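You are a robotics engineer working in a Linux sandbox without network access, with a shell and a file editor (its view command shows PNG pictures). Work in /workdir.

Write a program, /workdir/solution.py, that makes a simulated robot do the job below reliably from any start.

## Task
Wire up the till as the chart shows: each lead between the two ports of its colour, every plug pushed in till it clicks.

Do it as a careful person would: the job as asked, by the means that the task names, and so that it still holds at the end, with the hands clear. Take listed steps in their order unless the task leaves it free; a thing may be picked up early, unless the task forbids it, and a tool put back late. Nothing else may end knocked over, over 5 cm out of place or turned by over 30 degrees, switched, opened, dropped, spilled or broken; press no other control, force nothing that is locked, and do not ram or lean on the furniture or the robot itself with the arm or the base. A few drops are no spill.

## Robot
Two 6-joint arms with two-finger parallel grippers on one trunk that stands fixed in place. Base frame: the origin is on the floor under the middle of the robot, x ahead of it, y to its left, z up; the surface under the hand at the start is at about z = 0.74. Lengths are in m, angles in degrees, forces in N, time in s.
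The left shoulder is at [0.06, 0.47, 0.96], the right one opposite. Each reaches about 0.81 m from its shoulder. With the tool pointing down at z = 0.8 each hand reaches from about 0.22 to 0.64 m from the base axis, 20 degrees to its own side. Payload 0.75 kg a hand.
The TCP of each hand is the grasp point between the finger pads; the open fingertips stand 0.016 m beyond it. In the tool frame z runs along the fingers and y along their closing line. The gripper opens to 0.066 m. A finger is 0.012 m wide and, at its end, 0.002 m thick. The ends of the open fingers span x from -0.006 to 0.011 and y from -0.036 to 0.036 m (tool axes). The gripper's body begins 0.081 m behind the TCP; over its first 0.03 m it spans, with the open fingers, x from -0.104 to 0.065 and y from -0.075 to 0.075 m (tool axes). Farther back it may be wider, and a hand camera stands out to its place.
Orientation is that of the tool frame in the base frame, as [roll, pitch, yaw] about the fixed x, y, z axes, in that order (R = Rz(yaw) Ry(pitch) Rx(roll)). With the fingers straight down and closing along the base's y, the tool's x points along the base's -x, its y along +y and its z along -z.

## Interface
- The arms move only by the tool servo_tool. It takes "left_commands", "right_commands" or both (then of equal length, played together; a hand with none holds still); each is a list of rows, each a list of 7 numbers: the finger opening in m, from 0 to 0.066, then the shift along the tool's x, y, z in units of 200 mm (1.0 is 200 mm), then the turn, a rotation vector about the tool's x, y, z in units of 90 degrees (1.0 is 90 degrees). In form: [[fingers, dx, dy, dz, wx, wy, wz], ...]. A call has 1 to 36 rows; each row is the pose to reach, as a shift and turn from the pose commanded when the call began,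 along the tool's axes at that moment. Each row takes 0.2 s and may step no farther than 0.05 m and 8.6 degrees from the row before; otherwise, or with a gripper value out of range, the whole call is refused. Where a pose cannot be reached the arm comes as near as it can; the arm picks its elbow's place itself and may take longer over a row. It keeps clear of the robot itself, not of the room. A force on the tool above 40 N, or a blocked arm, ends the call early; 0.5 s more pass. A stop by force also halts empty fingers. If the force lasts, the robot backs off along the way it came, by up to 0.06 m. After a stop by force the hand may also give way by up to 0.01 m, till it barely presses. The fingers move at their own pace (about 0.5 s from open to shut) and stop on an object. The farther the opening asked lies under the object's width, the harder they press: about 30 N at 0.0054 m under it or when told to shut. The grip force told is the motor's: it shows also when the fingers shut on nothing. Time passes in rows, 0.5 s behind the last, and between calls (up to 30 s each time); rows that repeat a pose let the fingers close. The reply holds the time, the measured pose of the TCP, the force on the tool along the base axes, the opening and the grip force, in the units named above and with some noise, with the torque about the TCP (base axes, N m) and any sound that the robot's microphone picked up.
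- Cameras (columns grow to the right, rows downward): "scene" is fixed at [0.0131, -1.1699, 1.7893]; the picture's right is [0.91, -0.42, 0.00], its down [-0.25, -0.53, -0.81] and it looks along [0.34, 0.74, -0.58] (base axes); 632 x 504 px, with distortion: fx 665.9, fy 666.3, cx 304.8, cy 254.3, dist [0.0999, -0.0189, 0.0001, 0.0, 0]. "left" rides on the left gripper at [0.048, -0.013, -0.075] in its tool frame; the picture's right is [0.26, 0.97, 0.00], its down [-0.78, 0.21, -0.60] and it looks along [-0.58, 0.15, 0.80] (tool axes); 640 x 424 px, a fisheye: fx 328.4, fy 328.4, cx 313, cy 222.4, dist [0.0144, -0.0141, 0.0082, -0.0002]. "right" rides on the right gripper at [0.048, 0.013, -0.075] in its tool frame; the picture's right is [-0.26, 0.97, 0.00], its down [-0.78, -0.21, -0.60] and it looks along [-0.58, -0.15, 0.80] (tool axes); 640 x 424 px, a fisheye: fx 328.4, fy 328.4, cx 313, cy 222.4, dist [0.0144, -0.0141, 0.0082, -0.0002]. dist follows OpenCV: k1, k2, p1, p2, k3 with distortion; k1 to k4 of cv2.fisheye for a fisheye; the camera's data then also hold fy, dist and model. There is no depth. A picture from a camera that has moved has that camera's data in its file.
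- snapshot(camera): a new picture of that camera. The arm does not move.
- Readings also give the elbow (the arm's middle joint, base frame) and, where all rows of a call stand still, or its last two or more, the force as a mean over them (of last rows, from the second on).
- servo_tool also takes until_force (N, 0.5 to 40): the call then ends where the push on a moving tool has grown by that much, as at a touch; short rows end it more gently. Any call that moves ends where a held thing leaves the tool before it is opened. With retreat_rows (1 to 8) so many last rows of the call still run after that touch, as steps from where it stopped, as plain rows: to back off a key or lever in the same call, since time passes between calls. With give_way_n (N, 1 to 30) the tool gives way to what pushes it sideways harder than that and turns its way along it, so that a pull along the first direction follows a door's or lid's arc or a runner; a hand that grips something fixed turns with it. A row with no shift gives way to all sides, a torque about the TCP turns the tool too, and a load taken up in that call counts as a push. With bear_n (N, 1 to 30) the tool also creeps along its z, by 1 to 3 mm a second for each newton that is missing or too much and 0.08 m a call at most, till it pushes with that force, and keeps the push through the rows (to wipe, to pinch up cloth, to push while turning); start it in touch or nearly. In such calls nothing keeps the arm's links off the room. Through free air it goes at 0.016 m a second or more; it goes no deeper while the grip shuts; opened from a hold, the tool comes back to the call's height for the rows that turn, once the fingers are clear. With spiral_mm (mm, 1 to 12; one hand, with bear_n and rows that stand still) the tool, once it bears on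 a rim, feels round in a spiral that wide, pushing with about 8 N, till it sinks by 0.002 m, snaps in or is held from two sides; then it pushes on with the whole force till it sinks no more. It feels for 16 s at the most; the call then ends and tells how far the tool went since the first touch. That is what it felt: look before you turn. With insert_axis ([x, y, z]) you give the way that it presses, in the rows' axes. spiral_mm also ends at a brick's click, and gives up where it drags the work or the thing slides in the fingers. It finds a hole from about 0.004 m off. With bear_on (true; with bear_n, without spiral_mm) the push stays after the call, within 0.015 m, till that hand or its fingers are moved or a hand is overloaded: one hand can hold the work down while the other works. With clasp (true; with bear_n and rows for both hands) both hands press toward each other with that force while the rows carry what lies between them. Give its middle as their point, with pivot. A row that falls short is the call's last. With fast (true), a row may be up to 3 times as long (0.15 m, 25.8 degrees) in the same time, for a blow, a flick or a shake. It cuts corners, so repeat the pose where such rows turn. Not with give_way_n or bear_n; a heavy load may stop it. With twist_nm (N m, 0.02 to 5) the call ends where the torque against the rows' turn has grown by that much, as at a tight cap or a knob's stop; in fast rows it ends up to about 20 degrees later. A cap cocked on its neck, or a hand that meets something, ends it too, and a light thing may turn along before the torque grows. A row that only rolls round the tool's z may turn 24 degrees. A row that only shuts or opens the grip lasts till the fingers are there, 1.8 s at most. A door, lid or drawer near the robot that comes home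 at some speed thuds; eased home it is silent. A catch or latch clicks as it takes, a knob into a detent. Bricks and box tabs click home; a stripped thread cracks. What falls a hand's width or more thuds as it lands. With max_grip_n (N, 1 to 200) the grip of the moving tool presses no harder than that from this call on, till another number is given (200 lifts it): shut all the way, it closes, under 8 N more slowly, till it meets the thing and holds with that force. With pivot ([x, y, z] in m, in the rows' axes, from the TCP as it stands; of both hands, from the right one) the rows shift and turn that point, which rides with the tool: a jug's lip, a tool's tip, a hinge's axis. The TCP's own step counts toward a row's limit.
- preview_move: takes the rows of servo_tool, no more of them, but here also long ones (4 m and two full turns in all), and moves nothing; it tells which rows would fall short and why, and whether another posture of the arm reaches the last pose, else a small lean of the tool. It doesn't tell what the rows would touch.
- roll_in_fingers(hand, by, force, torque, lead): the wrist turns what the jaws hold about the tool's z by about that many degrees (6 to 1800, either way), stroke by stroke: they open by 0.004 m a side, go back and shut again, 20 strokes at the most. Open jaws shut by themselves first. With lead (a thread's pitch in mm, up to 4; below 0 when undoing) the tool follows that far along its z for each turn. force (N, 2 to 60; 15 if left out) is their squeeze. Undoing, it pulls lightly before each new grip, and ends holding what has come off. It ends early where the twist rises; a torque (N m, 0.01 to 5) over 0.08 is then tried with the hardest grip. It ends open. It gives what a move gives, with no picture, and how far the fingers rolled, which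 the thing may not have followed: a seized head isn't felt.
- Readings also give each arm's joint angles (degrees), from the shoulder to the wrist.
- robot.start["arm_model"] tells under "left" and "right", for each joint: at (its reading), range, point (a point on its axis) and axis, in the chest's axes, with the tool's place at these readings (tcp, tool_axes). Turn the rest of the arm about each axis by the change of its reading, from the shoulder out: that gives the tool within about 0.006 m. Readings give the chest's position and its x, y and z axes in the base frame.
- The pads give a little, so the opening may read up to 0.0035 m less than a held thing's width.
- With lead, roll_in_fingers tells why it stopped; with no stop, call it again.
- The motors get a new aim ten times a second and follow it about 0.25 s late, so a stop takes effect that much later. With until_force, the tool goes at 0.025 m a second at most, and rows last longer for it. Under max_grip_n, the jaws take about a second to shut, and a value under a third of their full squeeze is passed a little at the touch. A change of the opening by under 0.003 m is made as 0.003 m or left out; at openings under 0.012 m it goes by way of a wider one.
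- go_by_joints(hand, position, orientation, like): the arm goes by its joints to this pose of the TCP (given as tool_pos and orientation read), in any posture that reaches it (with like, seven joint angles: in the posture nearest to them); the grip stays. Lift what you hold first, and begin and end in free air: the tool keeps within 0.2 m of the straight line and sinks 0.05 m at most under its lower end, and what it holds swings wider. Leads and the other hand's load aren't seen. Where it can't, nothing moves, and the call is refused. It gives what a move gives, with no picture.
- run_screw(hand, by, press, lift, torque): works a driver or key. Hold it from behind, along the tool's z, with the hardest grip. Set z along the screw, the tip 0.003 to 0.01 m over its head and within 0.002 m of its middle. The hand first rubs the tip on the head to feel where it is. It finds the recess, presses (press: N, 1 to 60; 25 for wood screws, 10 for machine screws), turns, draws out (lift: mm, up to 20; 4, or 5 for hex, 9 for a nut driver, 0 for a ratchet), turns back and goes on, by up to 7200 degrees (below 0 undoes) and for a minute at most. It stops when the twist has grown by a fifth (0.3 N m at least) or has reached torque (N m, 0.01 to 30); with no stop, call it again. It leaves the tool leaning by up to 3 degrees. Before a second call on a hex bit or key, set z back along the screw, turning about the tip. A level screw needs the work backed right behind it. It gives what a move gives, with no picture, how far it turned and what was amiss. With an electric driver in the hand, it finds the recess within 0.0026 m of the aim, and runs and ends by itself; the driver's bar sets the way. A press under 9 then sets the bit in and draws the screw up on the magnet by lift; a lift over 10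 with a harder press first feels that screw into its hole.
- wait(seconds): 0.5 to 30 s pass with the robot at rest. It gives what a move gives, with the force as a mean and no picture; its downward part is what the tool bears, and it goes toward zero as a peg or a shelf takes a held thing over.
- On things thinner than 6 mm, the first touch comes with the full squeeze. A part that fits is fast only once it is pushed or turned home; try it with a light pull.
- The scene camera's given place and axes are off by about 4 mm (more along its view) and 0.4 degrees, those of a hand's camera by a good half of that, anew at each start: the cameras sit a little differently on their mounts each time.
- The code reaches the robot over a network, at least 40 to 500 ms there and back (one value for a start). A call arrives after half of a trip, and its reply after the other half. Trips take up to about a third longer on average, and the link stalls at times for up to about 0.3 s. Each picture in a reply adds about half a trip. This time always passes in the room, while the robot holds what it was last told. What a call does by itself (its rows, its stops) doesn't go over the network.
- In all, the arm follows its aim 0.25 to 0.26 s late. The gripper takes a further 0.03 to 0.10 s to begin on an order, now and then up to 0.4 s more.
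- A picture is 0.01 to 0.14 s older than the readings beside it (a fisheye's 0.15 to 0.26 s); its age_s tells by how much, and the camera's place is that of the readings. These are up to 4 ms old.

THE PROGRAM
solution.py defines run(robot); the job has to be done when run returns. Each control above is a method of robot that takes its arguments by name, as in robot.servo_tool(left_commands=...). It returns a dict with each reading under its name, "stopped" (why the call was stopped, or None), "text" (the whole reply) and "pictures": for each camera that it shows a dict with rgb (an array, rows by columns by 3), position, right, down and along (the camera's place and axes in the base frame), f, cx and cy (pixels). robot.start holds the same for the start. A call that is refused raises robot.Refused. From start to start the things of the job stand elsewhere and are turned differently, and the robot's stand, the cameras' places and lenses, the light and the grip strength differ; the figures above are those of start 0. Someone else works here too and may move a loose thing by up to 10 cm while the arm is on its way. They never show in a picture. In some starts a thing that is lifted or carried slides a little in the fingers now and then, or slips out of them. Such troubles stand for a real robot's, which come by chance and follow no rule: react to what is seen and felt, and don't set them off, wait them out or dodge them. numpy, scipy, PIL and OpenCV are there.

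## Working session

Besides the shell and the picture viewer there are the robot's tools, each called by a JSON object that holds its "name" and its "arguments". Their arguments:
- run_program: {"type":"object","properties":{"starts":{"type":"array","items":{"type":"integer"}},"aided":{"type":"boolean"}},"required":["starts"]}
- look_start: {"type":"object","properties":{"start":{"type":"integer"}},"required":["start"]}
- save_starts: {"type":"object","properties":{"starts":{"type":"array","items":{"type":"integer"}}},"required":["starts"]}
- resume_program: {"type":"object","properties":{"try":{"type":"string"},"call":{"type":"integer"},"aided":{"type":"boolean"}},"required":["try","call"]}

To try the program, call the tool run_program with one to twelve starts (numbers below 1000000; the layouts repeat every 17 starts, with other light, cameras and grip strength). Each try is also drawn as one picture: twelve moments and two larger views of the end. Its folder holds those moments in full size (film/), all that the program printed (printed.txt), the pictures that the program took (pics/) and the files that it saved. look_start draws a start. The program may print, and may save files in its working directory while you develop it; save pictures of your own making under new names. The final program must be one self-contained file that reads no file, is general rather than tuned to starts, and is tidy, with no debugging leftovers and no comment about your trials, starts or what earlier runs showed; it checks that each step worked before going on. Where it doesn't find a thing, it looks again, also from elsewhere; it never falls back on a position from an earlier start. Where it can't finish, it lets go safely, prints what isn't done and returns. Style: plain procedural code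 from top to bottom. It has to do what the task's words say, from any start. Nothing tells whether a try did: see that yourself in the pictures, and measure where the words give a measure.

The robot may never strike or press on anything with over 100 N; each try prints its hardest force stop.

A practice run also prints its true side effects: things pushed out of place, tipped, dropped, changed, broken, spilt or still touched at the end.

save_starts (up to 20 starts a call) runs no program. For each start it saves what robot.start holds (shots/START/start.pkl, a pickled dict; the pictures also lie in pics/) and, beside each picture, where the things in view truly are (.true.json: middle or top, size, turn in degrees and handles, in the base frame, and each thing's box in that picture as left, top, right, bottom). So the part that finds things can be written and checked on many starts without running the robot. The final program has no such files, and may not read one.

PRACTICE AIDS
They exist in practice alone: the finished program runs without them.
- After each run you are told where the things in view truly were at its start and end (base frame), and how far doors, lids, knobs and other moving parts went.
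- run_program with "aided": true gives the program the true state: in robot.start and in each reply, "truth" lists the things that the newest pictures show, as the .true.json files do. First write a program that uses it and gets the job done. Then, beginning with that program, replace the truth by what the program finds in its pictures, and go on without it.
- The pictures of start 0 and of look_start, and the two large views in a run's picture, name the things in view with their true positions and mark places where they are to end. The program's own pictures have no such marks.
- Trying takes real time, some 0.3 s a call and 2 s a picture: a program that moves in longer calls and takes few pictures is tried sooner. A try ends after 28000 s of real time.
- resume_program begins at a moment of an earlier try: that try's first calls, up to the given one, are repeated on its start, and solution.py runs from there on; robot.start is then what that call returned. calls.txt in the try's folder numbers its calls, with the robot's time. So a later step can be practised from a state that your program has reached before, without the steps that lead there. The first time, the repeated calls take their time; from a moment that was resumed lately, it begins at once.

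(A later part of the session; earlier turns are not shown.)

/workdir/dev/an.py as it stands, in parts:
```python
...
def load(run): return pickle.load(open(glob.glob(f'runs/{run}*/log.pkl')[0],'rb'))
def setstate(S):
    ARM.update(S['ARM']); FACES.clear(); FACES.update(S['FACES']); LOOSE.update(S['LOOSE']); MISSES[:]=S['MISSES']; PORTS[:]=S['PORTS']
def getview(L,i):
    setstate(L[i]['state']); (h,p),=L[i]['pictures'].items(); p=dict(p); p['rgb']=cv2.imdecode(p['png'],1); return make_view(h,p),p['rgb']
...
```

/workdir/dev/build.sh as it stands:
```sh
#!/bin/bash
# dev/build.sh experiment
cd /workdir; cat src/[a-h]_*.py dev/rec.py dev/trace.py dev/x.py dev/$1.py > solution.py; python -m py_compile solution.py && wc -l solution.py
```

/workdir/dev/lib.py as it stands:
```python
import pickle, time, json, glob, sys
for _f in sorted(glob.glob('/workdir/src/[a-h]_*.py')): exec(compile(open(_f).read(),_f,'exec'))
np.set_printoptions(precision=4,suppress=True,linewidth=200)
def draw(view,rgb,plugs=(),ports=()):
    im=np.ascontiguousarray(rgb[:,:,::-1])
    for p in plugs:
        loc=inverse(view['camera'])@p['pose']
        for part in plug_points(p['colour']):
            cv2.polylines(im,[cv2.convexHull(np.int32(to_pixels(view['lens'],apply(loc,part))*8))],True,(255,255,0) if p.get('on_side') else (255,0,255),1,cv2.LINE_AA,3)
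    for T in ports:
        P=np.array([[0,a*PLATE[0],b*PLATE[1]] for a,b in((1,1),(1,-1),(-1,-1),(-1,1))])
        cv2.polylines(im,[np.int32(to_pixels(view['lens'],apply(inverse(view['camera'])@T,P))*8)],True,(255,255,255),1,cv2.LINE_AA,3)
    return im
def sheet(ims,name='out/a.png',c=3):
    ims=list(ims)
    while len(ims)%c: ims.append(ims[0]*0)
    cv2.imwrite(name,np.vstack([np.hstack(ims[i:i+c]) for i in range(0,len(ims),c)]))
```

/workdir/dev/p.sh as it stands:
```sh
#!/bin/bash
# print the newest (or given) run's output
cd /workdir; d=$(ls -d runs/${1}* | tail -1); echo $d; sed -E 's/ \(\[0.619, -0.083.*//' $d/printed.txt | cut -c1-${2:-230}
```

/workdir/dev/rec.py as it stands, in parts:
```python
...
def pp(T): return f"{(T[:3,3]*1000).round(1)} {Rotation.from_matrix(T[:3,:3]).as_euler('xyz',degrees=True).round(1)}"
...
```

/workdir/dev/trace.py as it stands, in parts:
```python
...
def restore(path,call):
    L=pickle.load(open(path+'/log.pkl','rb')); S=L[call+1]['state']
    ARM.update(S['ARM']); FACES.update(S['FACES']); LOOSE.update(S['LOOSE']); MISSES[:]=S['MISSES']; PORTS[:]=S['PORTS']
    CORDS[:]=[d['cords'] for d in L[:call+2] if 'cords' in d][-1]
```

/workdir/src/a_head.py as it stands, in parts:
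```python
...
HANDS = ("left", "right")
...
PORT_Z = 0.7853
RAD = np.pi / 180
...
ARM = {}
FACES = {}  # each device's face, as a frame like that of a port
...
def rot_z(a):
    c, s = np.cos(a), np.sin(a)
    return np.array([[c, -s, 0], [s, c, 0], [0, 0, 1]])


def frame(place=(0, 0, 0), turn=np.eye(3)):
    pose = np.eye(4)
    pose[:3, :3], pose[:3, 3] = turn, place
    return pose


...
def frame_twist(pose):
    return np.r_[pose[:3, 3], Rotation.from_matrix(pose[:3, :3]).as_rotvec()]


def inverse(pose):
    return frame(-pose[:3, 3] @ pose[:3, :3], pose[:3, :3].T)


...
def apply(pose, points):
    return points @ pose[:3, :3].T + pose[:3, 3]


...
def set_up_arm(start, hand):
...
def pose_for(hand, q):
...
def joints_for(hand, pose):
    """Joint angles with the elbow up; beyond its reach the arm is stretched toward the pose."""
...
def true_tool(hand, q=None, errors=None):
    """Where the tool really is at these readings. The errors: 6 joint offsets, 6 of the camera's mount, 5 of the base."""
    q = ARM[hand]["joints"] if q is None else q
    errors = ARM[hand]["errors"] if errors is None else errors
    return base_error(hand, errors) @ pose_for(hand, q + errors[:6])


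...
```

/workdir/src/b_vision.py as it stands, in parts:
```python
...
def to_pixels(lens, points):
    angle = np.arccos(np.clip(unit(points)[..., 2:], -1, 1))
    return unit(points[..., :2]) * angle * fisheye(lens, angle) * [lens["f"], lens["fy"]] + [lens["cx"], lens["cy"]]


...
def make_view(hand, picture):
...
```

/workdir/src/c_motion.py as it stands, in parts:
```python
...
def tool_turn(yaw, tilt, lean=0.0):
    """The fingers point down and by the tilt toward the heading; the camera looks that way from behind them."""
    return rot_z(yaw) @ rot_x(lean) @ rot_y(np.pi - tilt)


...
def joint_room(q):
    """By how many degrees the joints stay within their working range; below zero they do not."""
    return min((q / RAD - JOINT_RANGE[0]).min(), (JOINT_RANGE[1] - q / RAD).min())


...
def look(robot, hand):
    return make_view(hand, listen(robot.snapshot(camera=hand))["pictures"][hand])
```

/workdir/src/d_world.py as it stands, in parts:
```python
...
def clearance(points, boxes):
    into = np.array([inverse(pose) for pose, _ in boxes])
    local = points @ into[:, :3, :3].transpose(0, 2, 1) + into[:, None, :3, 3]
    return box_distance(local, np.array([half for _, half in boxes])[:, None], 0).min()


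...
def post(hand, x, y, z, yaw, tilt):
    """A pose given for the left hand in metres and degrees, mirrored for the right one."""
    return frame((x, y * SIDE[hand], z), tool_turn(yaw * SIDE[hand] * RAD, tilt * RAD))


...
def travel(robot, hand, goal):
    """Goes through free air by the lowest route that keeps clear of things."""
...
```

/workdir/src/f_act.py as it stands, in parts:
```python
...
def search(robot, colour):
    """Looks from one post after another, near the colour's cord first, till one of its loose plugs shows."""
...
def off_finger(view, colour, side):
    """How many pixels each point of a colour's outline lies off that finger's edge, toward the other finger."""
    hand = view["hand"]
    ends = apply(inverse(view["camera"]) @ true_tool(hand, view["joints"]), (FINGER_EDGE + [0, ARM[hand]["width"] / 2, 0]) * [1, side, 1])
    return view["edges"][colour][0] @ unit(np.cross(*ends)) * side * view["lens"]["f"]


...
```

```bash
cd /workdir; sed -i 's/@ unit(np.cross(\*ends)) \* side \* view/@ unit(np.cross(*ends)) * -side * view/' src/f_act.py; python dev/t37.py 5 012 013 020 2>&1 | tail -100
```

```text
012 38 left yellow printer True True [-31.   -1.1   0.9] err [ 1.5  0.9  0.7 -1.4]
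012 40 left yellow printer True True [-18.5   0.2   3. ] err [-1.   0.2  1.7 -1.1]
012 76 left yellow cash drawer True True [-32.2  -1.5   1.8] err [ 0.9  0.5 -0.  -3.2]
012 78 left yellow cash drawer True True [-19.   -1.5   1. ] err [ 1.1  0.3  0.7 -2.7]
012 183 right green scale True True [-30.9   2.2   1.1] err [-0.8  0.2  0.4 -0.7]
012 185 right green scale True True [-15.8   0.2  -1. ] err [ 0.5 -0.1 -0.3 -0. ]
012 202 right green scale True True [-33.8   0.6   2.6] err [-1.4  0.3  0.9 -0.5]
012 204 right green scale True True [-14.8   0.5  -1.1] err [ 0.5 -1.1 -0.3  0.1]
012 219 right green scale True True [-32.4  -0.1   2.7] err [-1.4  0.1  1.  -0.8]
012 221 right green scale True True [-14.9   0.6   0.1] err [ 0.9  0.7 -0.1 -0.2]
012 234 right green scale True True [-33.9   0.7  -0.1] err [-1.  -0.1  0.9 -0.4]
012 236 right green scale True True [-13.5   1.3  -1.5] err [ 0.5  0.1 -0.2  0.6]
012 289 right green till True True [-30.9  -0.6  -0.2] err [ 2.6  0.4 -0.5 -0.5]
012 291 right green till True True [-17.5  -0.4  -0. ] err [ 2.   1.6 -0.3 -0.6]
012 306 right green till True True [-32.7  -1.5  -0.5] err [ 1.9  1.1 -0.4 -1.6]
012 308 right green till True True [-16.9  -0.7   0.8] err [ 2.6  0.9 -0.5 -1. ]
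012 325 right green till True True [-35.9  -0.7   6.3] err [-0.4  2.4  0.8 -0.5]
012 327 right green till True True [-16.3  -0.7   2.2] err [ 2.2  0.8 -1.5 -0.2]
012 343 right green till True True [-31.1  -0.8   1. ] err [ 2.4  1.7 -1.4 -0.7]
012 345 right green till True True [-16.2   0.6   2. ] err [ 2.3  1.2 -0.3 -2. ]
012 380 right green scale True True [-36.8   1.8   1.7] err [-2.  -0.1  1.4 -0.5]
012 382 right green scale True True [-14.3   2.1   1.3] err [ 0.7 -0.8  0.  -0.7]
012 426 right green scale True True [-22.6  10.9   4.6] err [-2.4  0.   0.9 -0.5]
012 428 right green scale True True [-14.4   0.4  -1.4] err [-1.2  1.7  1.3 -0.9]
012 446 right green scale True True [-33.4   0.9   6.1] err [-1.   1.1  0.8 -1.2]
012 448 right green scale True True [-15.5   1.    3.7] err [-0.6  0.5  0.4 -0.4]
012 491 right green till True True [-31.3   1.2   2.5] err [ 3.2  0.8 -1.2 -0.9]
012 493 right green till True True [-16.7   2.1   0.3] err [ 2.8  0.7 -2.  -0.3]
012 510 right green till True True [-30.9  -0.2   4.4] err [ 1.6  1.  -0.3 -0.5]
012 512 right green till True True [-16.2  -0.2   2.9] err [ 1.3  0.3 -0.4 -1.3]
012 556 left red printer True True [-31.9   0.1  -0.8] err [ 1.1 -0.5  0.4 -0.6]
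012 558 left red printer True True [-20.9   0.   -1. ] err [ 1.2  0.5 -0.1 -0.9]
012 589 left red printer True True [-25.3  -5.7   2.8] err [0.6 0.8 0.1 0.1]
012 591 left red printer True True [-16.7   0.   -0.3] err [ 2.3  0.4 -0.1 -0.5]
012 624 left red printer True True [-24.9  -2.8   4.1] err [ 3.1  1.7 -1.3 -0.1]
012 626 left red printer True True [-21.4  -1.9   8.1] err [ 0.7  0.2  3.  -5.2]
012 639 left red printer True True [-33.7   0.4  -1.1] err [ 1.8  1.1  0.1 -1.9]
012 641 left red printer True True [-18.5   0.2   1.4] err [ 1.6  1.7  0.3 -0.3]
012 783 left red printer True False [-33.3   2.   -1.3] err [-19.2   6.3  -1.1   0.2]
012 804 left red printer True False [-33.7   1.8  -0.4] err [-18.7   7.2  -2.2   1.4]
012 823 left red printer True False [-35.   -1.6   6.3] err [-20.1   4.7   2.9  -3.9]
012 842 left red printer True False [-33.3  -1.    4.3] err [-19.3   5.7   1.4  -4.1]
012 904 right blue till True True [-35.   -0.3   2. ] err [-0.5  1.8  0.3 -0.7]
012 906 right blue till True True [-14.9  -0.6  -2.6] err [ 2.6  1.5  0.2 -1.3]
012 916 right blue till True True [-30.4   1.4   5. ] err [ 3.1  2.1 -0.3 -1.4]
012 918 right blue till True True [-16.8   1.3   3.3] err [ 3.8  1.5 -0.5 -2.4]
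012 956 right blue till True True [-30.5   2.2  10.2] err [ 5.1  1.5  0.5 -5.4]
012 958 right blue till True True [-17.5   2.4   6.8] err [ 5.1  1.2  1.7 -7.2]
012 995 right blue till True True [-31.    0.3   4.7] err [ 4.5  0.5 -1.5 -1. ]
012 997 right blue till True True [-15.7   1.8   4.4] err [ 4.8 -0.1 -0.8 -3.6]
012 1036 right blue till True True [-32.4   2.6   6.1] err [ 4.1  1.3 -1.2 -0.4]
012 1038 right blue till True True [-15.6   1.4   3.9] err [ 3.9  1.1 -0.4 -1.7]
012 1051 right blue till True True [-29.4   0.4   7.3] err [ 5.1  1.1 -2.  -1. ]
012 1053 right blue till True True [-17.2  -0.1   7.2] err [ 3.4  0.6 -0.  -1.4]
012 1113 left red printer True False [-34.2   1.6  -2.4] err [-19.1   7.   -1.2   0.6]
012 1134 left red printer True False [-34.2   0.9  -0.4] err [-19.1   6.3  -1.8   0.5]
012 1218 left blue printer True False [-31.2   0.6   1.7] err [-19.1   6.5  -0.4  -2.7]
012 1281 left red printer True False [-34.2   0.6  -1.5] err [-19.2   7.   -0.9   0.5]
012 1302 left blue printer True False [-32.1  -0.2   3.5] err [-19.1   6.7   4.2 -10.8]
012 1369 left red printer True False [-33.1   1.6  -1.1] err [-19.1   6.8  -1.9   0.6]
012 1390 left blue printer True False [-31.8   0.1   4. ] err [-18.7   6.4   3.2  -9.8]
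012 1455 left blue printer True False [-31.9   0.2   5.6] err [-18.8   6.6   5.8 -13.8]
012 1476 left blue printer True False [-31.7   1.3   4.7] err [-18.5   6.6   2.9 -10.7]
012 1495 left blue printer True False [-31.9  -1.    4.5] err [-17.9   6.4   2.7  -8.9]
012 1514 left blue printer True False [-31.1   0.3   3.4] err [-18.    6.7   1.6  -7.2]
013 39 right green till True True [-35.7   1.1   3. ] err [ 1.8  0.7 -1.  -0.8]
013 41 right green till True True [-23.7   0.8   1.4] err [ 1.8  0.4 -0.9 -1.4]
013 61 right green till True True [-38.8   0.8   5.9] err [ 2.7  0.3 -1.4 -0.5]
013 63 right green till True True [-24.    1.1   1.8] err [ 1.6  0.6 -1.4 -1. ]
013 83 right green till True True [-37.9   0.8   7. ] err [ 2.6  0.4 -1.3 -0.7]
013 85 right green till True True [-23.2  -0.2   2.4] err [ 2.3  0.8 -1.8  0. ]
013 105 right green till True True [-37.3   1.4   4.9] err [ 3.2  0.9 -1.5 -1. ]
013 107 right green till True True [-26.1  -0.1   0.8] err [ 0.4  1.9 -0.5 -0.2]
013 145 right green scale True True [-38.8   0.6   6.6] err [-1.5 -0.2  0.9 -0.9]
013 147 right green scale True True [-24.3   0.7   1. ] err [-4.   0.7  1.3  0.4]
013 168 right green scale True True [-38.1   0.4   9.4] err [-3.3  0.1  1.6 -0.4]
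013 170 right green scale True True [-17.6  -0.1  -0.7] err [-2.6  1.   1.6 -0.7]
013 187 right green scale True True [-40.2  -2.4   9.3] err [-2.7  0.8  0.9 -0.5]
013 189 right green scale True True [-22.7   0.9   3.4] err [-1.5  0.9  0.7 -0.5]
013 207 right green scale True True [-38.7   0.7   6. ] err [-2.7  0.3  1.3 -0.5]
013 209 right green scale True True [-23.3  -0.3  -0.2] err [-0.8 -0.3  0.5 -1.2]
013 247 left red printer True True [-38.9  -2.5   4.2] err [ 1.1  0.5 -0.   0.1]
013 249 left red printer True True [-26.8  -0.3   1.8] err [ 1.2  1.1  0.4 -0.3]
013 279 left red printer True False [-42.7  -0.5   2.4] err [-15.8  11.1  -0.3  -0.6]
020 1 left red printer True True [-27.1  -0.4   2.1] err [-0.1  0.   0.7 -0. ]
020 3 left red printer True True [-12.5  -0.2  -1.6] err [ 3.5  1.8 -1.3  1.5]
020 11 left red printer True False [ 0.9 -1.   2.4] err [ 0.9  1.   0.7 -1.9]
020 13 left red printer True False [ 1.5 -0.8  2.3] err [ 1.5  1.2  0.6 -3. ]
020 15 left red printer True False [ 1.4 -0.1  2.2] err [ 0.4  0.9  0.5 -1.2]
020 17 left red printer True False [2.8 0.4 0.6] err [-0.1 -0.1  0.2 -1.1]
020 19 left red printer True False [6.1 2.4 0.7] err [ 2.1  2.4  1.3 -1.3]
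020 21 left red printer True False [12.   6.8  0.6] err [ 8.1  7.4  1.2 -1. ]
020 23 left red printer True False [17.8  9.1  0.6] err [13.   7.7  1.2 -0.9]
('yellow', 'left') 4 [ 1.   0.4  0.7 -2.1] [1.  0.3 0.6 0.9]
('green', 'right') 37 [ 0.5  0.7 -0.3 -0.5] [2.1 0.6 1.1 0.5]
('red', 'left') 11 [ 1.2  0.5  0.1 -0.3] [0.8 0.7 1.  1.5]
('blue', 'right') 11 [ 4.1  1.2 -0.4 -1.4] [1.5 0.6 1.  2.1]
```

```bash
cd /workdir; cat > dev/e14.py <<'E'
BOXES=[((-0.035,0.035),(-0.064,0.064),(-0.115,-0.078)),((-0.104,-0.03),(-0.026,0.026),(-0.135,-0.081)),((0.03,0.065),(-0.03,0.03),(-0.11,-0.07)),
 ((-0.035,0.035),(-0.035,0.035),(-0.22,-0.115)),((-0.02,0.03),(-0.04,0.04),(-0.08,-0.04)),((-0.012,0.02),(-0.028,0.028),(-0.04,-0.01)),((-0.005,0.011),(-0.012,0.012),(-0.01,0.016))]
def boxes(T): return [(T@frame(np.mean(b,axis=1)),np.ptp(b,axis=1)/2) for b in BOXES]
PTS=np.vstack([np.array(np.meshgrid(*[np.linspace(lo,hi,int(np.ceil((hi-lo)/0.01))+1) for lo,hi in b])).reshape(3,-1).T for b in BOXES])
def rows(hand,poses):
    return [[0.0]+[float(v) for v in np.r_[w[:3]/0.2,w[3:]/(np.pi/2)]] for w in [frame_twist(inverse(ARM[hand]['aim'])@p) for p in poses]]
def main(robot):
    for h in HANDS: set_up_arm(robot.start,h); ARM[h]['opening']=0.0
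    A=frame((0.42,0.03,0.93),tool_turn(0,35*RAD))
    travel(robot,'right',post('right',0.28,0.3,1.0,0,0)); travel(robot,'left',A); A=ARM['left']['aim']
    first=True
    for yaw,t,roll,dx,dz in [(70,55,0,0.035,0.04),(70,55,-45,0.035,0.04),(70,55,-90,0.035,0.04),(50,60,0,0.075,0.09),(70,60,0,0.075,0.09),(50,55,0,0.035,0.04),(50,55,45,0.035,0.04),(70,55,0,0.035,-0.01),(40,40,0,-0.03,0.04),(60,30,0,0.035,0.04)]:
        ys=np.arange(-0.15,0.031,0.005)
        poses=[frame(A[:3,3]+[dx,y,dz],tool_turn(yaw*RAD,t*RAD)@rot_z(roll*RAD))@frame((0,0,-0.016)) for y in ys[:36]]
        r=robot.preview_move(right_commands=rows('right',poses))
        print(yaw,t,roll,dx,dz,r['text'][:900])
        print('   model',[(k+1,round(1000*clearance(apply(p,PTS),boxes(A))),round(joint_room(joints_for('right',p)))) for k,p in enumerate(poses) if k%2 and k>8])
E
dev/build.sh e14
```

```text
1514 solution.py
```

{"name": "run_program", "arguments": {"starts": [0], "aided": true}}

```text
start 0: the program ran to its end; ended at 14 s after 12 calls; force stops 0; side effects: none; picture: runs/022_start0/film.png
truly, at the start (base frame, m): yellow lead middle [0.45, 0.235, 0.743]; yellow plug middle [0.405, 0.101, 0.746], turned 164.0 degrees; yellow plug middle [0.451, 0.087, 0.746], turned 164.0 degrees; red lead middle [0.376, 0.342, 0.743]; red plug middle [0.338, 0.202, 0.746], turned 174.0 degrees; red plug middle [0.386, 0.197, 0.746], turned 175.0 degrees; blue lead middle [0.28, -0.233, 0.743]; blue plug middle [0.259, -0.089, 0.746], turned -1.0 degrees; blue plug middle [0.307, -0.09, 0.746], turned -1.0 degrees; green lead middle [0.364, -0.125, 0.743]; green plug middle [0.276, -0.01, 0.746], turned 26.0 degrees; green plug middle [0.319, 0.011, 0.746], turned 26.0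 degrees; receipt printer middle [0.582, 0.152, 0.807], turned -90.0 degrees; till computer middle [0.619, -0.083, 0.868], turned -90.0 degrees
truly, at the end (base frame, m): yellow lead middle [0.45, 0.235, 0.743]; yellow plug middle [0.405, 0.101, 0.746], turned 164.0 degrees; yellow plug middle [0.451, 0.087, 0.746], turned 164.0 degrees; red lead middle [0.376, 0.342, 0.743]; red plug middle [0.338, 0.202, 0.746], turned 174.0 degrees; red plug middle [0.386, 0.197, 0.746], turned 175.0 degrees; blue lead middle [0.28, -0.233, 0.743]; blue plug middle [0.259, -0.089, 0.746], turned -1.0 degrees; blue plug middle [0.307, -0.09, 0.746], turned -1.0 degrees; green lead middle [0.364, -0.125, 0.743]; green plug middle [0.276, -0.01, 0.746], turned 26.0 degrees; green plug middle [0.319, 0.011, 0.746], turned 26.0 degrees; receipt printer middle [0.582, 0.152, 0.807], turned -90.0 degrees; till computer middle [0.619, -0.083, 0.868], turned -90.0 degrees; counter scale middle [0.572, -0.367, 0.788], turned -115.0 degrees; cash drawer middle [0.638, 0.382, 0.785], turned -91.0 degrees
ear posture reaches the last pose from here; it does with the tool turned by [-12.0, 10.0, 0.0] degrees about the base axes)']
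50 55 45 0.035 0.04 right hand would fall short: row 28, 29, 30, 31, 32, 33, 34, 35, 36 (row 28: the arm would meet the other arm; short by 0.007 m and 0.0 degrees; no clear posture reaches the last pose from here; it does with the tool turned by [-12.0, 10.0, 0.0] degrees about the base axes)
   model [(10, 41, -2), (12, 31, -3), (14, 21, -3), (16, 11, -3), (18, 1, -3), (20, -3, -2), (22, -11, -2), (24, -16, -1), (26, -17, 0), (28, -18, 1), (30, -18, 1), (32, -23, 3), (34, -25, 4), (36, -25, 5)]
   [10] !! stopped=None heard=None ['every row is in reach']
70 55 0 0.035 -0.01 every row is in reach
   model [(10, 67, 19), (12, 59, 18), (14, 51, 17), (16, 43, 17), (18, 33, 16), (20, 23, 15), (22, 13, 14), (24, 3, 14), (26, -7, 13), (28, -10, 13), (30, -13, 12), (32, -21, 12), (34, -24, 12), (36, -23, 12)]
   [11] !! stopped=None heard=None ['right hand would fall short: row 20, 21, 22, 23, 24, 25, 26, 27, 28, 29, 30, 31, 32, 33, 34, 35, 36 (row 20: the arm would meet the other arm; short by 0.007 m and 0.0 degrees; no clear posture reaches the last pose from here)']
40 40 0 -0.03 0.04 right hand would fall short: row 20, 21, 22, 23, 24, 25, 26, 27, 28, 29, 30, 31, 32, 33, 34, 35, 36 (row 20: the arm would meet the other arm; short by 0.007 m and 0.0 degrees; no clear posture reaches the last pose from here)
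   model [(10, 24, 19), (12, 15, 19), (14, 5, 20), (16, -5, 21), (18, -11, 22), (20, -17, 23), (22, -17, 24), (24, -27, 25), (26, -32, 26), (28, -32, 27), (30, -34, 28), (32, -34, 29), (34, -34, 30), (36, -33, 32)]
   [12] !! stopped=None heard=None ['right hand would fall short: row 26, 27, 28, 29, 30, 31, 32, 33, 34, 35, 36 (row 26: the arm would meet the other arm; short by 0.005 m and 0.0 degrees; no clear posture reaches the last pose from here; it does with the tool turned by [27.0, 5.0, 11.0] degrees about the base axes)']
60 30 0 0.035 0.04 right hand would fall short: row 26, 27, 28, 29, 30, 31, 32, 33, 34, 35, 36 (row 26: the arm would meet the other arm; short by 0.005 m and 0.0 degrees; no clear posture reaches the last pose from here; it does with the tool turned by [27.0, 5.0, 11.0] degrees about the base axes)
   model [(10, 35, 39), (12, 27, 39), (14, 20, 40), (16, 13, 40), (18, 7, 41), (20, 3, 40), (22, -1, 38), (24, -5, 36), (26, -9, 35), (28, -14, 33), (30, -20, 29), (32, -23, 26), (34, -26, 22), (36, -25, 17)]
```

```bash
cd /workdir; grep -v '!!' runs/022*/printed.txt | sed -E 's/row [0-9]+(, [0-9]+)+ //' | cut -c1-260
```

```text
70 55 0 0.035 0.04 right hand would fall short: (row 34: the arm would meet the other arm; short by 0.004 m and 0.0 degrees; no clear posture reaches the last pose from here; it does with the tool turned by [-8.0, 9.0, 9.0] degrees about the base axes)
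   model [(10, 53, 21), (12, 45, 20), (14, 37, 20), (16, 30, 19), (18, 20, 18), (20, 10, 18), (22, 4, 17), (24, 3, 17), (26, -1, 16), (28, -4, 16), (30, -9, 16), (32, -14, 16), (34, -18, 16), (36, -18, 16)]
70 55 -45 0.035 0.04 right hand would fall short: (row 32: the arm would meet the other arm; short by 0.005 m and 0.0 degrees; no clear posture reaches the last pose from here; it does with the tool turned by [-14.0, 5.0, 0.0] degrees about the base axes)
   model [(10, 66, 21), (12, 58, 20), (14, 50, 20), (16, 43, 19), (18, 35, 18), (20, 27, 18), (22, 20, 17), (24, 12, 17), (26, 2, 16), (28, -6, 16), (30, -10, 16), (32, -12, 16), (34, -17, 16), (36, -18, 16)]
70 55 -90 0.035 0.04 right hand would fall short: (row 1: joint 6 at its end (1 is at the shoulder); short by 0.011 m and 8.0 degrees; no clear posture reaches the last pose from here; it does with the tool turned by [3.0, 8.0, 12.0] degrees about the base axe
   model [(10, 57, -10), (12, 50, -9), (14, 44, -7), (16, 40, -5), (18, 33, -3), (20, 27, -1), (22, 21, 1), (24, 13, 3), (26, 5, 6), (28, 0, 8), (30, -5, 11), (32, -15, 14), (34, -25, 16), (36, -29, 16)]
50 60 0 0.075 0.09 right hand would fall short: (row 33: the arm would meet the other arm; short by 0.004 m and 0.0 degrees; no clear posture reaches the last pose from here; it does with the tool turned by [-5.0, -6.0, -13.0] degrees about the base axes)
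   model [(10, 66, 3), (12, 58, 2), (14, 49, 2), (16, 40, 2), (18, 30, 1), (20, 21, 1), (22, 13, 2), (24, 3, 2), (26, -4, 3), (28, -7, 3), (30, -13, 4), (32, -17, 5), (34, -20, 6), (36, -23, 7)]
70 60 0 0.075 0.09 every row is in reach
   model [(10, 80, 27), (12, 73, 26), (14, 66, 25), (16, 56, 25), (18, 47, 24), (20, 37, 24), (22, 28, 23), (24, 19, 23), (26, 13, 22), (28, 7, 22), (30, 1, 22), (32, -7, 21), (34, -10, 21), (36, -13, 21)]
50 55 0 0.035 0.04 right hand would fall short: (row 26: the arm would meet the other arm; short by 0.005 m and 0.0 degrees; no clear posture reaches the last pose from here; it does with the tool turned by [11.0, 13.0, 25.0] degrees about the base axes)
   model [(10, 42, -2), (12, 32, -3), (14, 22, -3), (16, 12, -3), (18, 2, -3), (20, 0, -2), (22, -8, -2), (24, -9, -1), (26, -11, 0), (28, -18, 1), (30, -18, 1), (32, -20, 3), (34, -22, 4), (36, -24, 5)]
50 55 45 0.035 0.04 right hand would fall short: (row 28: the arm would meet the other arm; short by 0.007 m and 0.0 degrees; no clear posture reaches the last pose from here; it does with the tool turned by [-12.0, 10.0, 0.0] degrees about the base axes)
   model [(10, 41, -2), (12, 31, -3), (14, 21, -3), (16, 11, -3), (18, 1, -3), (20, -3, -2), (22, -11, -2), (24, -16, -1), (26, -17, 0), (28, -18, 1), (30, -18, 1), (32, -23, 3), (34, -25, 4), (36, -25, 5)]
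70 55 0 0.035 -0.01 every row is in reach
   model [(10, 67, 19), (12, 59, 18), (14, 51, 17), (16, 43, 17), (18, 33, 16), (20, 23, 15), (22, 13, 14), (24, 3, 14), (26, -7, 13), (28, -10, 13), (30, -13, 12), (32, -21, 12), (34, -24, 12), (36, -23, 12)]
40 40 0 -0.03 0.04 right hand would fall short: (row 20: the arm would meet the other arm; short by 0.007 m and 0.0 degrees; no clear posture reaches the last pose from here)
   model [(10, 24, 19), (12, 15, 19), (14, 5, 20), (16, -5, 21), (18, -11, 22), (20, -17, 23), (22, -17, 24), (24, -27, 25), (26, -32, 26), (28, -32, 27), (30, -34, 28), (32, -34, 29), (34, -34, 30), (36, -33, 32)]
60 30 0 0.035 0.04 right hand would fall short: (row 26: the arm would meet the other arm; short by 0.005 m and 0.0 degrees; no clear posture reaches the last pose from here; it does with the tool turned by [27.0, 5.0, 11.0] degrees about the base axes)
   model [(10, 35, 39), (12, 27, 39), (14, 20, 40), (16, 13, 40), (18, 7, 41), (20, 3, 40), (22, -1, 38), (24, -5, 36), (26, -9, 35), (28, -14, 33), (30, -20, 29), (32, -23, 26), (34, -26, 22), (36, -25, 17)]
```

```bash
cd /workdir; cat > dev/e15.py <<'E'
import re
def rows(hand,poses,o=0.0):
    return [[o]+[float(v) for v in np.r_[w[:3]/0.2,w[3:]/(np.pi/2)]] for w in [frame_twist(inverse(ARM[hand]['aim'])@p) for p in poses]]
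def main(robot):
    for h in HANDS: set_up_arm(robot.start,h); ARM[h]['opening']=0.0
    H=75*RAD; C=np.array([0.36,0.1,0.88]); R=tool_turn(H,90*RAD)
    travel(robot,'right',post('right',0.3,0.3,1.0,0,30)); ARM['left']['opening']=0.016
    travel(robot,'left',frame(C,tool_turn(0,0)))
    travel(robot,'right',frame(C+[0,0,0.1]-0.17*R[:,2],R))
    for yaw in (-15,75,-105):
        travel(robot,'left',frame(C,tool_turn(yaw*RAD,0))); A=ARM['left']['aim']; A2=pose_for('left',ARM['left']['joints'])
        print('yaw',yaw,pp(A),pp(A2))
        lat=np.arange(-0.12,0.121,0.02) if yaw==-15 else np.arange(-0.08,0.001,0.02)
        print('      ',(lat*1000).round())
        for z in (0,0.03,0.05,0.065,0.08,0.095,0.11,0.125,0.14,0.16,0.19):
            out=[]
            for s in lat:
                ds=0.14-np.arange(36)*0.004
                poses=[frame(A[:3,3]+[0,0,z]+s*rot_z(H)[:,1]-(d+0.016)*R[:,2],R) for d in ds]
                r=robot.r.preview_move(right_commands=rows('right',poses))
                m=re.search(r'\(row (\d+): ([^;]*); short by ([0-9.]+)',r['text'])
                out.append('   .' if not m else '%4.0f'%(1000*(ds[int(m[1])-1]+float(m[3]))) if 'other arm' in m[2] else '   x')
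            print('%4.0f '%(z*1000),' '.join(out))
E
dev/build.sh e15
```

```text
1520 solution.py
```

{"name": "run_program", "arguments": {"starts": [0], "aided": true}}

```text
start 0: the program ran to its end; ended at 162 s after 260 calls; force stops 0; side effects: none; picture: runs/023_start0/film.png
truly, at the start (base frame, m): yellow lead middle [0.45, 0.235, 0.743]; yellow plug middle [0.405, 0.101, 0.746], turned 164.0 degrees; yellow plug middle [0.451, 0.087, 0.746], turned 164.0 degrees; red lead middle [0.376, 0.342, 0.743]; red plug middle [0.338, 0.202, 0.746], turned 174.0 degrees; red plug middle [0.386, 0.197, 0.746], turned 175.0 degrees; blue lead middle [0.28, -0.233, 0.743]; blue plug middle [0.259, -0.089, 0.746], turned -1.0 degrees; blue plug middle [0.307, -0.09, 0.746], turned -1.0 degrees; green lead middle [0.364, -0.125, 0.743]; green plug middle [0.276, -0.01, 0.746], turned 26.0 degrees; green plug middle [0.319, 0.011, 0.746], turned 26.0 degrees; receipt printer middle [0.582, 0.152, 0.807], turned -90.0 degrees; till computer middle [0.619, -0.083, 0.868], turned -90.0 degrees
truly, at the end (base frame, m): yellow lead middle [0.45, 0.235, 0.743]; yellow plug middle [0.405, 0.101, 0.746], turned 164.0 degrees; yellow plug middle [0.451, 0.087, 0.746], turned 164.0 degrees; red lead middle [0.376, 0.342, 0.743]; red plug middle [0.338, 0.202, 0.746], turned 174.0 degrees; red plug middle [0.386, 0.197, 0.746], turned 175.0 degrees; blue lead middle [0.28, -0.233, 0.743]; blue plug middle [0.259, -0.089, 0.746], turned -1.0 degrees; blue plug middle [0.307, -0.09, 0.746], turned -1.0 degrees; green lead middle [0.364, -0.125, 0.743]; green plug middle [0.276, -0.01, 0.746], turned 26.0 degrees; green plug middle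 [0.319, 0.011, 0.746], turned 26.0 degrees; receipt printer middle [0.582, 0.152, 0.807], turned -90.0 degrees; till computer middle [0.619, -0.083, 0.868], turned -90.0 degrees; cash drawer middle [0.638, 0.382, 0.785], turned -91.0 degrees; counter scale middle [0.572, -0.367, 0.788], turned -115.0 degrees
yaw -15 [361.3 100.4 893.5] [-178.8    1.7  165.4] [359.2  99.5 881.3] [-179.7    0.5  165.2]
       [-120. -100.  -80.  -60.  -40.  -20.    0.   20.   40.   60.   80.  100.  120.]
   0     .    .    .    .    .    .    .    .    .    .    .    x    x
  30     .    .    .    .    .    .    .    .    .    .    .    x    x
  50     .    .    .    .    .    .    .    .    .    .    .    .    x
  65     .    .    .    .    .    .    .    .    .    .    .    .    x
  80     .    .    .    .    .    .    .    .    .    .    .    .    x
  95     .    .    .    .    .    .    .    .    .    .    .    .    .
 110     .    .    .    .    .    .    .    .    .    .    .    .    .
 125     .    .    .    .    .   23   25   18    .    .    .    .    .
 140     .    .    .    .    .   30   40   26    .    .    .    .    .
 160     .    .    .    .    .   28   40   26    .    .    .    .    .
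 190     .    .    .    .    .    .   30   26   10    .    .    .    .
yaw 75 [361.4  99.9 875.3] [ 179.6    0.3 -105.3] [360.5 100.6 878.4] [ 179.8    0.1 -105.4]
       [-80. -60. -40. -20.   0.]
   0     .    .    .    .    .
  30     .    .    .    .    .
  50     .    .    .    .    .
  65     .    .    .    .    .
  80     .    .    .    .    .
  95     .    .    .    .    .
 110     .    .    .    .    .
 125     .    .    6   28   25
 140     .    .   10   37   40
 160     .    .   12   37   40
 190     .    .    .    9   38
yaw -105 [358.4 100.4 893.3] [178.8   0.8  75. ] [359.6 101.  881.2] [179.9   0.2  75.4]
       [-80. -60. -40. -20.   0.]
   0     .    .    .    .    .
  30     .    .    .    .    .
  50     .    .    .    .    .
  65     .    .    .    .    .
  80     .    .    .    .    .
  95     .    .    .    .    .
 110     .    .    .    .    .
 125     .    .    .   26   25
 140     .    .    .   33   40
 160     .    .    .   33   40
 190     .    .    .    .   35
```

```bash
cd /workdir; dev/p.sh
```

```text
runs/023_start0
yaw -15 [361.3 100.4 893.5] [-178.8    1.7  165.4] [359.2  99.5 881.3] [-179.7    0.5  165.2]
       [-120. -100.  -80.  -60.  -40.  -20.    0.   20.   40.   60.   80.  100.  120.]
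   0     .    .    .    .    .    .    .    .    .    .    .    x    x
  30     .    .    .    .    .    .    .    .    .    .    .    x    x
  50     .    .    .    .    .    .    .    .    .    .    .    .    x
  65     .    .    .    .    .    .    .    .    .    .    .    .    x
  80     .    .    .    .    .    .    .    .    .    .    .    .    x
  95     .    .    .    .    .    .    .    .    .    .    .    .    .
 110     .    .    .    .    .    .    .    .    .    .    .    .    .
 125     .    .    .    .    .   23   25   18    .    .    .    .    .
 140     .    .    .    .    .   30   40   26    .    .    .    .    .
 160     .    .    .    .    .   28   40   26    .    .    .    .    .
 190     .    .    .    .    .    .   30   26   10    .    .    .    .
yaw 75 [361.4  99.9 875.3] [ 179.6    0.3 -105.3] [360.5 100.6 878.4] [ 179.8    0.1 -105.4]
       [-80. -60. -40. -20.   0.]
   0     .    .    .    .    .
  30     .    .    .    .    .
  50     .    .    .    .    .
  65     .    .    .    .    .
  80     .    .    .    .    .
  95     .    .    .    .    .
 110     .    .    .    .    .
 125     .    .    6   28   25
 140     .    .   10   37   40
 160     .    .   12   37   40
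 190     .    .    .    9   38
yaw -105 [358.4 100.4 893.3] [178.8   0.8  75. ] [359.6 101.  881.2] [179.9   0.2  75.4]
       [-80. -60. -40. -20.   0.]
   0     .    .    .    .    .
  30     .    .    .    .    .
  50     .    .    .    .    .
  65     .    .    .    .    .
  80     .    .    .    .    .
  95     .    .    .    .    .
 110     .    .    .    .    .
 125     .    .    .   26   25
 140     .    .    .   33   40
 160     .    .    .   33   40
 190     .    .    .    .   35
```

```bash
cd /workdir; cat > dev/e16.py <<'E'
def main(robot):
    restore('/workdir/runs/013_start0',26)
    for h in HANDS:
        e=ARM[h]['errors']; set_up_arm(robot.start,h); ARM[h]['errors']=e
    C=np.array([0.36,0.1,0.88]); R=tool_turn(80*RAD,55*RAD)
    travel(robot,'right',post('right',0.3,0.3,1.0,0,30)); ARM['left']['opening']=0.016
    travel(robot,'left',frame(C,tool_turn(0,0)))
    travel(robot,'right',frame(C+[-0.03,-0.17,0.09],R))
    for yaw in (-10,35,80,-100):
        travel(robot,'left',frame(C,tool_turn(yaw*RAD,0))); look(robot,'right')
E
dev/build.sh e16
```

```text
1507 solution.py
```

{"name": "run_program", "arguments": {"starts": [0], "aided": true}}

```text
start 0: the program ran to its end; ended at 36 s after 11 calls; force stops 0; side effects: none; picture: runs/024_start0/film.png
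truly, at the start (base frame, m): yellow lead middle [0.45, 0.235, 0.743]; yellow plug middle [0.405, 0.101, 0.746], turned 164.0 degrees; yellow plug middle [0.451, 0.087, 0.746], turned 164.0 degrees; red lead middle [0.376, 0.342, 0.743]; red plug middle [0.338, 0.202, 0.746], turned 174.0 degrees; red plug middle [0.386, 0.197, 0.746], turned 175.0 degrees; blue lead middle [0.28, -0.233, 0.743]; blue plug middle [0.259, -0.089, 0.746], turned -1.0 degrees; blue plug middle [0.307, -0.09, 0.746], turned -1.0 degrees; green lead middle [0.364, -0.125, 0.743]; green plug middle [0.276, -0.01, 0.746], turned 26.0 degrees; green plug middle [0.319, 0.011, 0.746], turned 26.0 degrees; receipt printer middle [0.582, 0.152, 0.807], turned -90.0 degrees; till computer middle [0.619, -0.083, 0.868], turned -90.0 degrees
truly, at the end (base frame, m): yellow lead middle [0.45, 0.235, 0.743]; yellow plug middle [0.405, 0.101, 0.746], turned 164.0 degrees; yellow plug middle [0.451, 0.087, 0.746], turned 164.0 degrees; red lead middle [0.376, 0.342, 0.743]; red plug middle [0.338, 0.202, 0.746], turned 174.0 degrees; red plug middle [0.386, 0.197, 0.746], turned 175.0 degrees; blue lead middle [0.28, -0.233, 0.743]; blue plug middle [0.259, -0.089, 0.746], turned -1.0 degrees; blue plug middle [0.307, -0.09, 0.746], turned -1.0 degrees; green lead middle [0.364, -0.125, 0.743]; green plug middle [0.276, -0.01, 0.746], turned 26.0 degrees; green plug middle [0.319, 0.011, 0.746], turned 26.0 degrees; receipt printer middle [0.582, 0.152, 0.807], turned -90.0 degrees; till computer middle [0.619, -0.083, 0.868], turned -90.0 degrees; cash drawer middle [0.638, 0.382, 0.785], turned -91.0 degrees; counter scale middle [0.572, -0.367, 0.788], turned -115.0 degrees
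```

```bash
cd /workdir; dev/p.sh; cat > dev/t38.py <<'E'
exec(open('dev/an.py').read())
BOXES=[((-0.035,0.035),(-0.064,0.064),(-0.115,-0.078)),((-0.104,-0.03),(-0.026,0.026),(-0.135,-0.081)),((0.03,0.065),(-0.03,0.03),(-0.11,-0.07)),
 ((-0.035,0.035),(-0.035,0.035),(-0.22,-0.115))]
L=load('024'); ims=[]
for i,d in enumerate(L):
    if d['call']!='snapshot': continue
    v,rgb=getview(L,i); C=inverse(v['camera'])@true_tool('left'); k=2
    im=cv2.resize(np.ascontiguousarray(np.uint8(255*(rgb[:,:,::-1]/255.)**0.5)),None,fx=k,fy=k,interpolation=cv2.INTER_CUBIC)
    for b in BOXES:
        P=np.array(list(itertools.product(*b)))
        for a in range(8):
            for c in range(a):
                if (P[a]!=P[c]).sum()==1:
                    cv2.polylines(im,[np.int32((to_pixels(v['lens'],apply(C,np.linspace(P[a],P[c],6)))+0.5)*k*8)],False,(0,255,255),1,cv2.LINE_AA,3)
    ims.append(im[::-1,::-1][:,280:1000])
sheet(ims,c=2)
E
python dev/t38.py
```

```text
runs/024_start0
```

View /workdir/out/a.png

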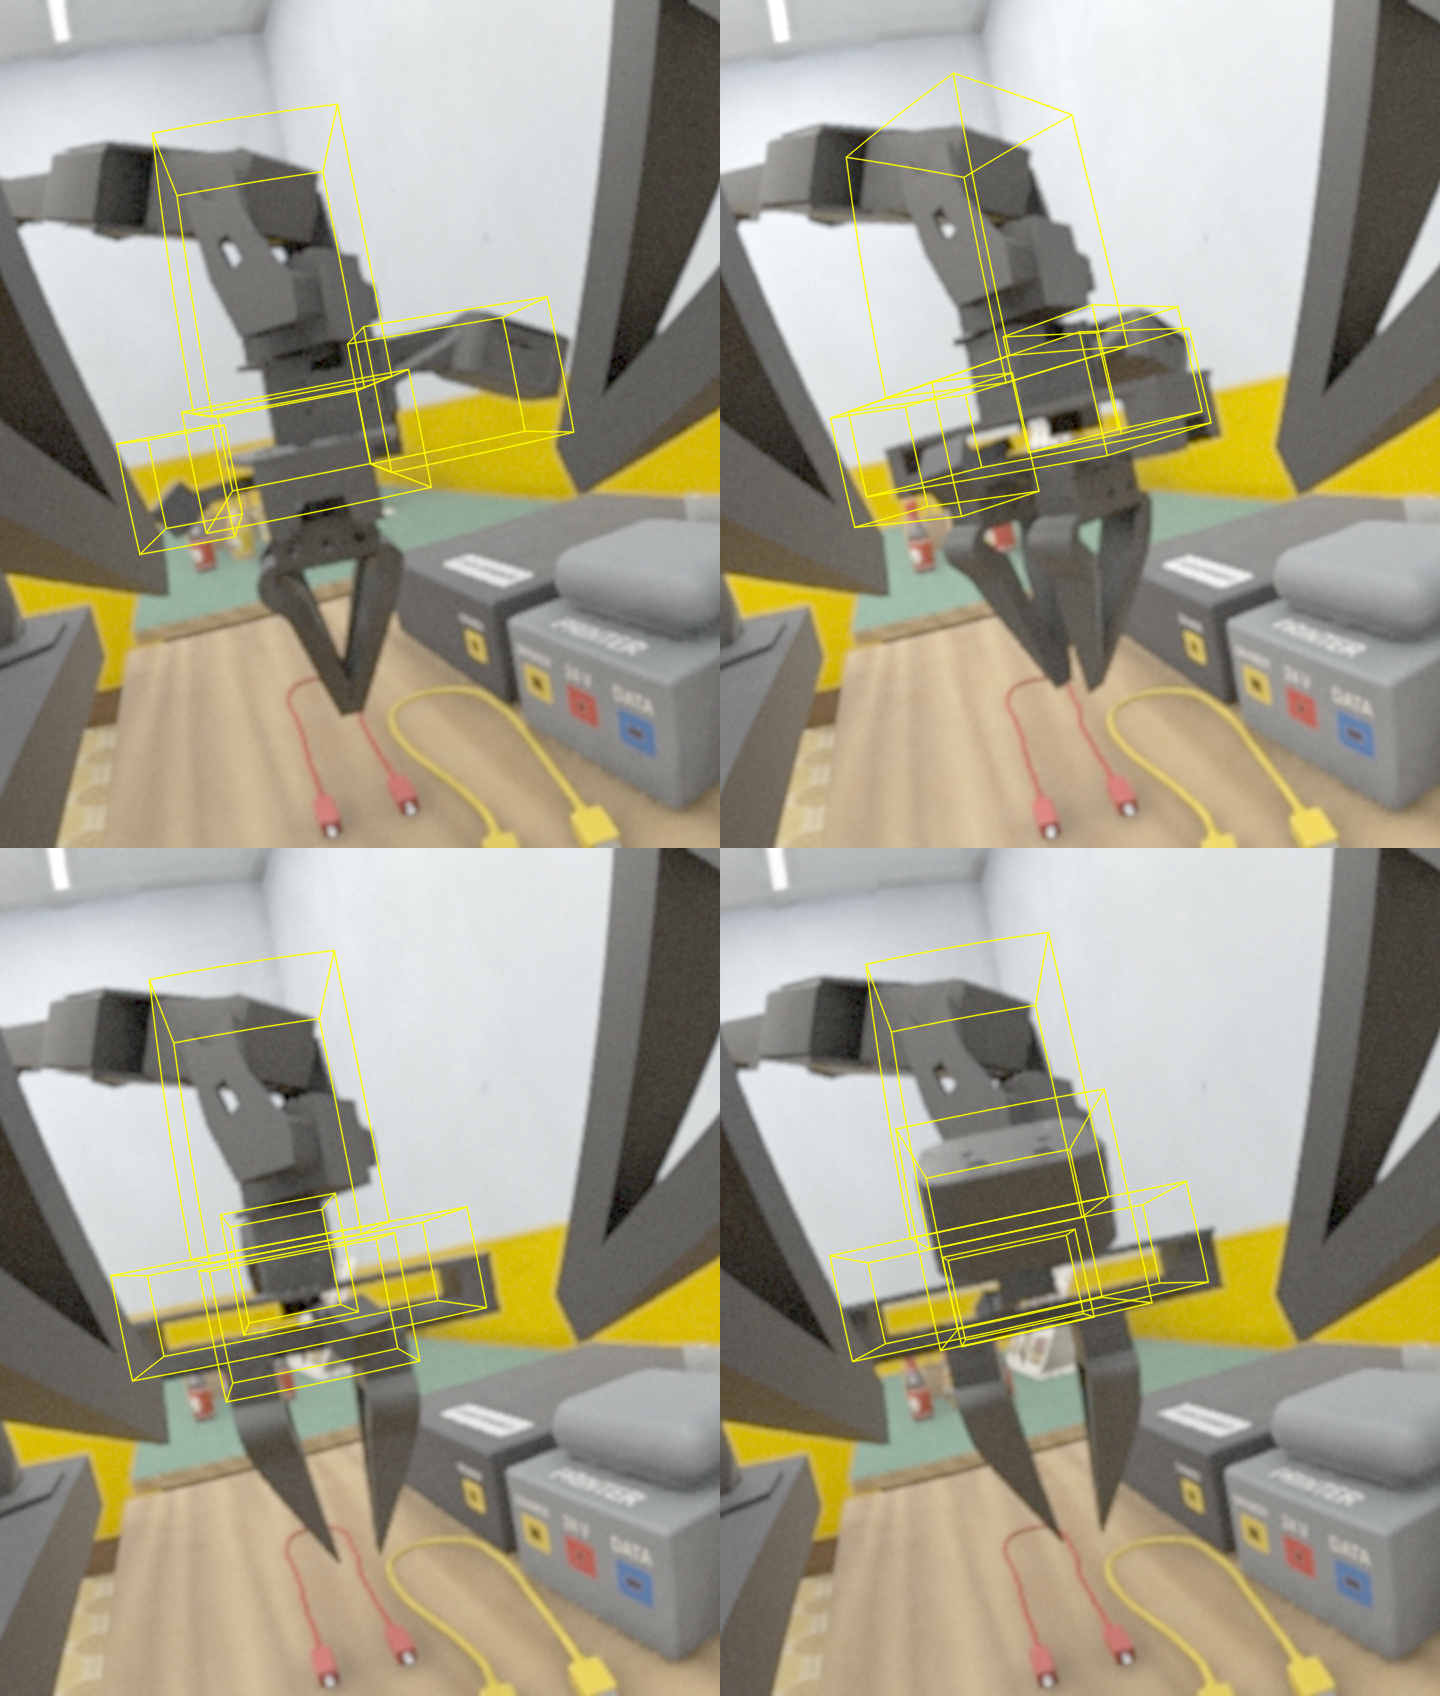

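```bash
cd /workdir; cat > dev/t39.py <<'E'
exec(open('dev/an.py').read())
L=load('013'); ims=[]; S=L[28]['state']
def wire(im,v,T,P,k,col=(0,255,255)):
    C=inverse(v['camera'])@T
    for a in range(8):
        for c in range(a):
            if bin(a^c).count('1')==1: cv2.polylines(im,[np.int32((to_pixels(v['lens'],apply(C,np.linspace(P[a],P[c],6)))+0.5)*k*8)],False,col,1,cv2.LINE_AA,3)
for i in (0,5,9,18,20):
    setstate(S); h=list(L[i]['pictures'])[0] if i else 'right'; p=dict(L[i]['pictures'][h]); rgb=p['rgb']=cv2.imdecode(p['png'],1) ; v=make_view(h,p); k=1.5
    im=cv2.resize(np.ascontiguousarray(np.uint8(255*(rgb[:,:,::-1]/255.)**0.5)),None,fx=k,fy=k,interpolation=cv2.INTER_CUBIC)
    z=lambda *a:[x-PORT_Z for x in a]
    wire(im,v,FACES['printer'],np.array(list(itertools.product((0,0.18),(-0.08,0.08),z(0.74,0.825)))),k)
    wire(im,v,FACES['printer'],np.array(list(itertools.product((0.035,0.145),(-0.068,0.068),z(0.825,0.87)))),k,(255,0,255))
    wire(im,v,FACES['till'],np.array(list(itertools.product((0,0.2),(-0.12,0.12),z(0.74,0.822)))),k)
    P=np.array(list(itertools.product((0.16,0.18),(-0.12,0.12),z(0.86,0.996)))); P[1::2,0]-=0.04
    wire(im,v,FACES['till'],P,k,(255,0,255))
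    ims.append(im[::-1,::-1][:420])
p=L[0]['pictures']['scene']; rgb=cv2.imdecode(p['png'],1)
ims.append(cv2.resize(np.uint8(255*(rgb[170:345,130:530,::-1]/255.)**0.5),(960,420),interpolation=cv2.INTER_CUBIC))
sheet(ims,c=2)
E
python dev/t39.py
```

```text
(no output)
```

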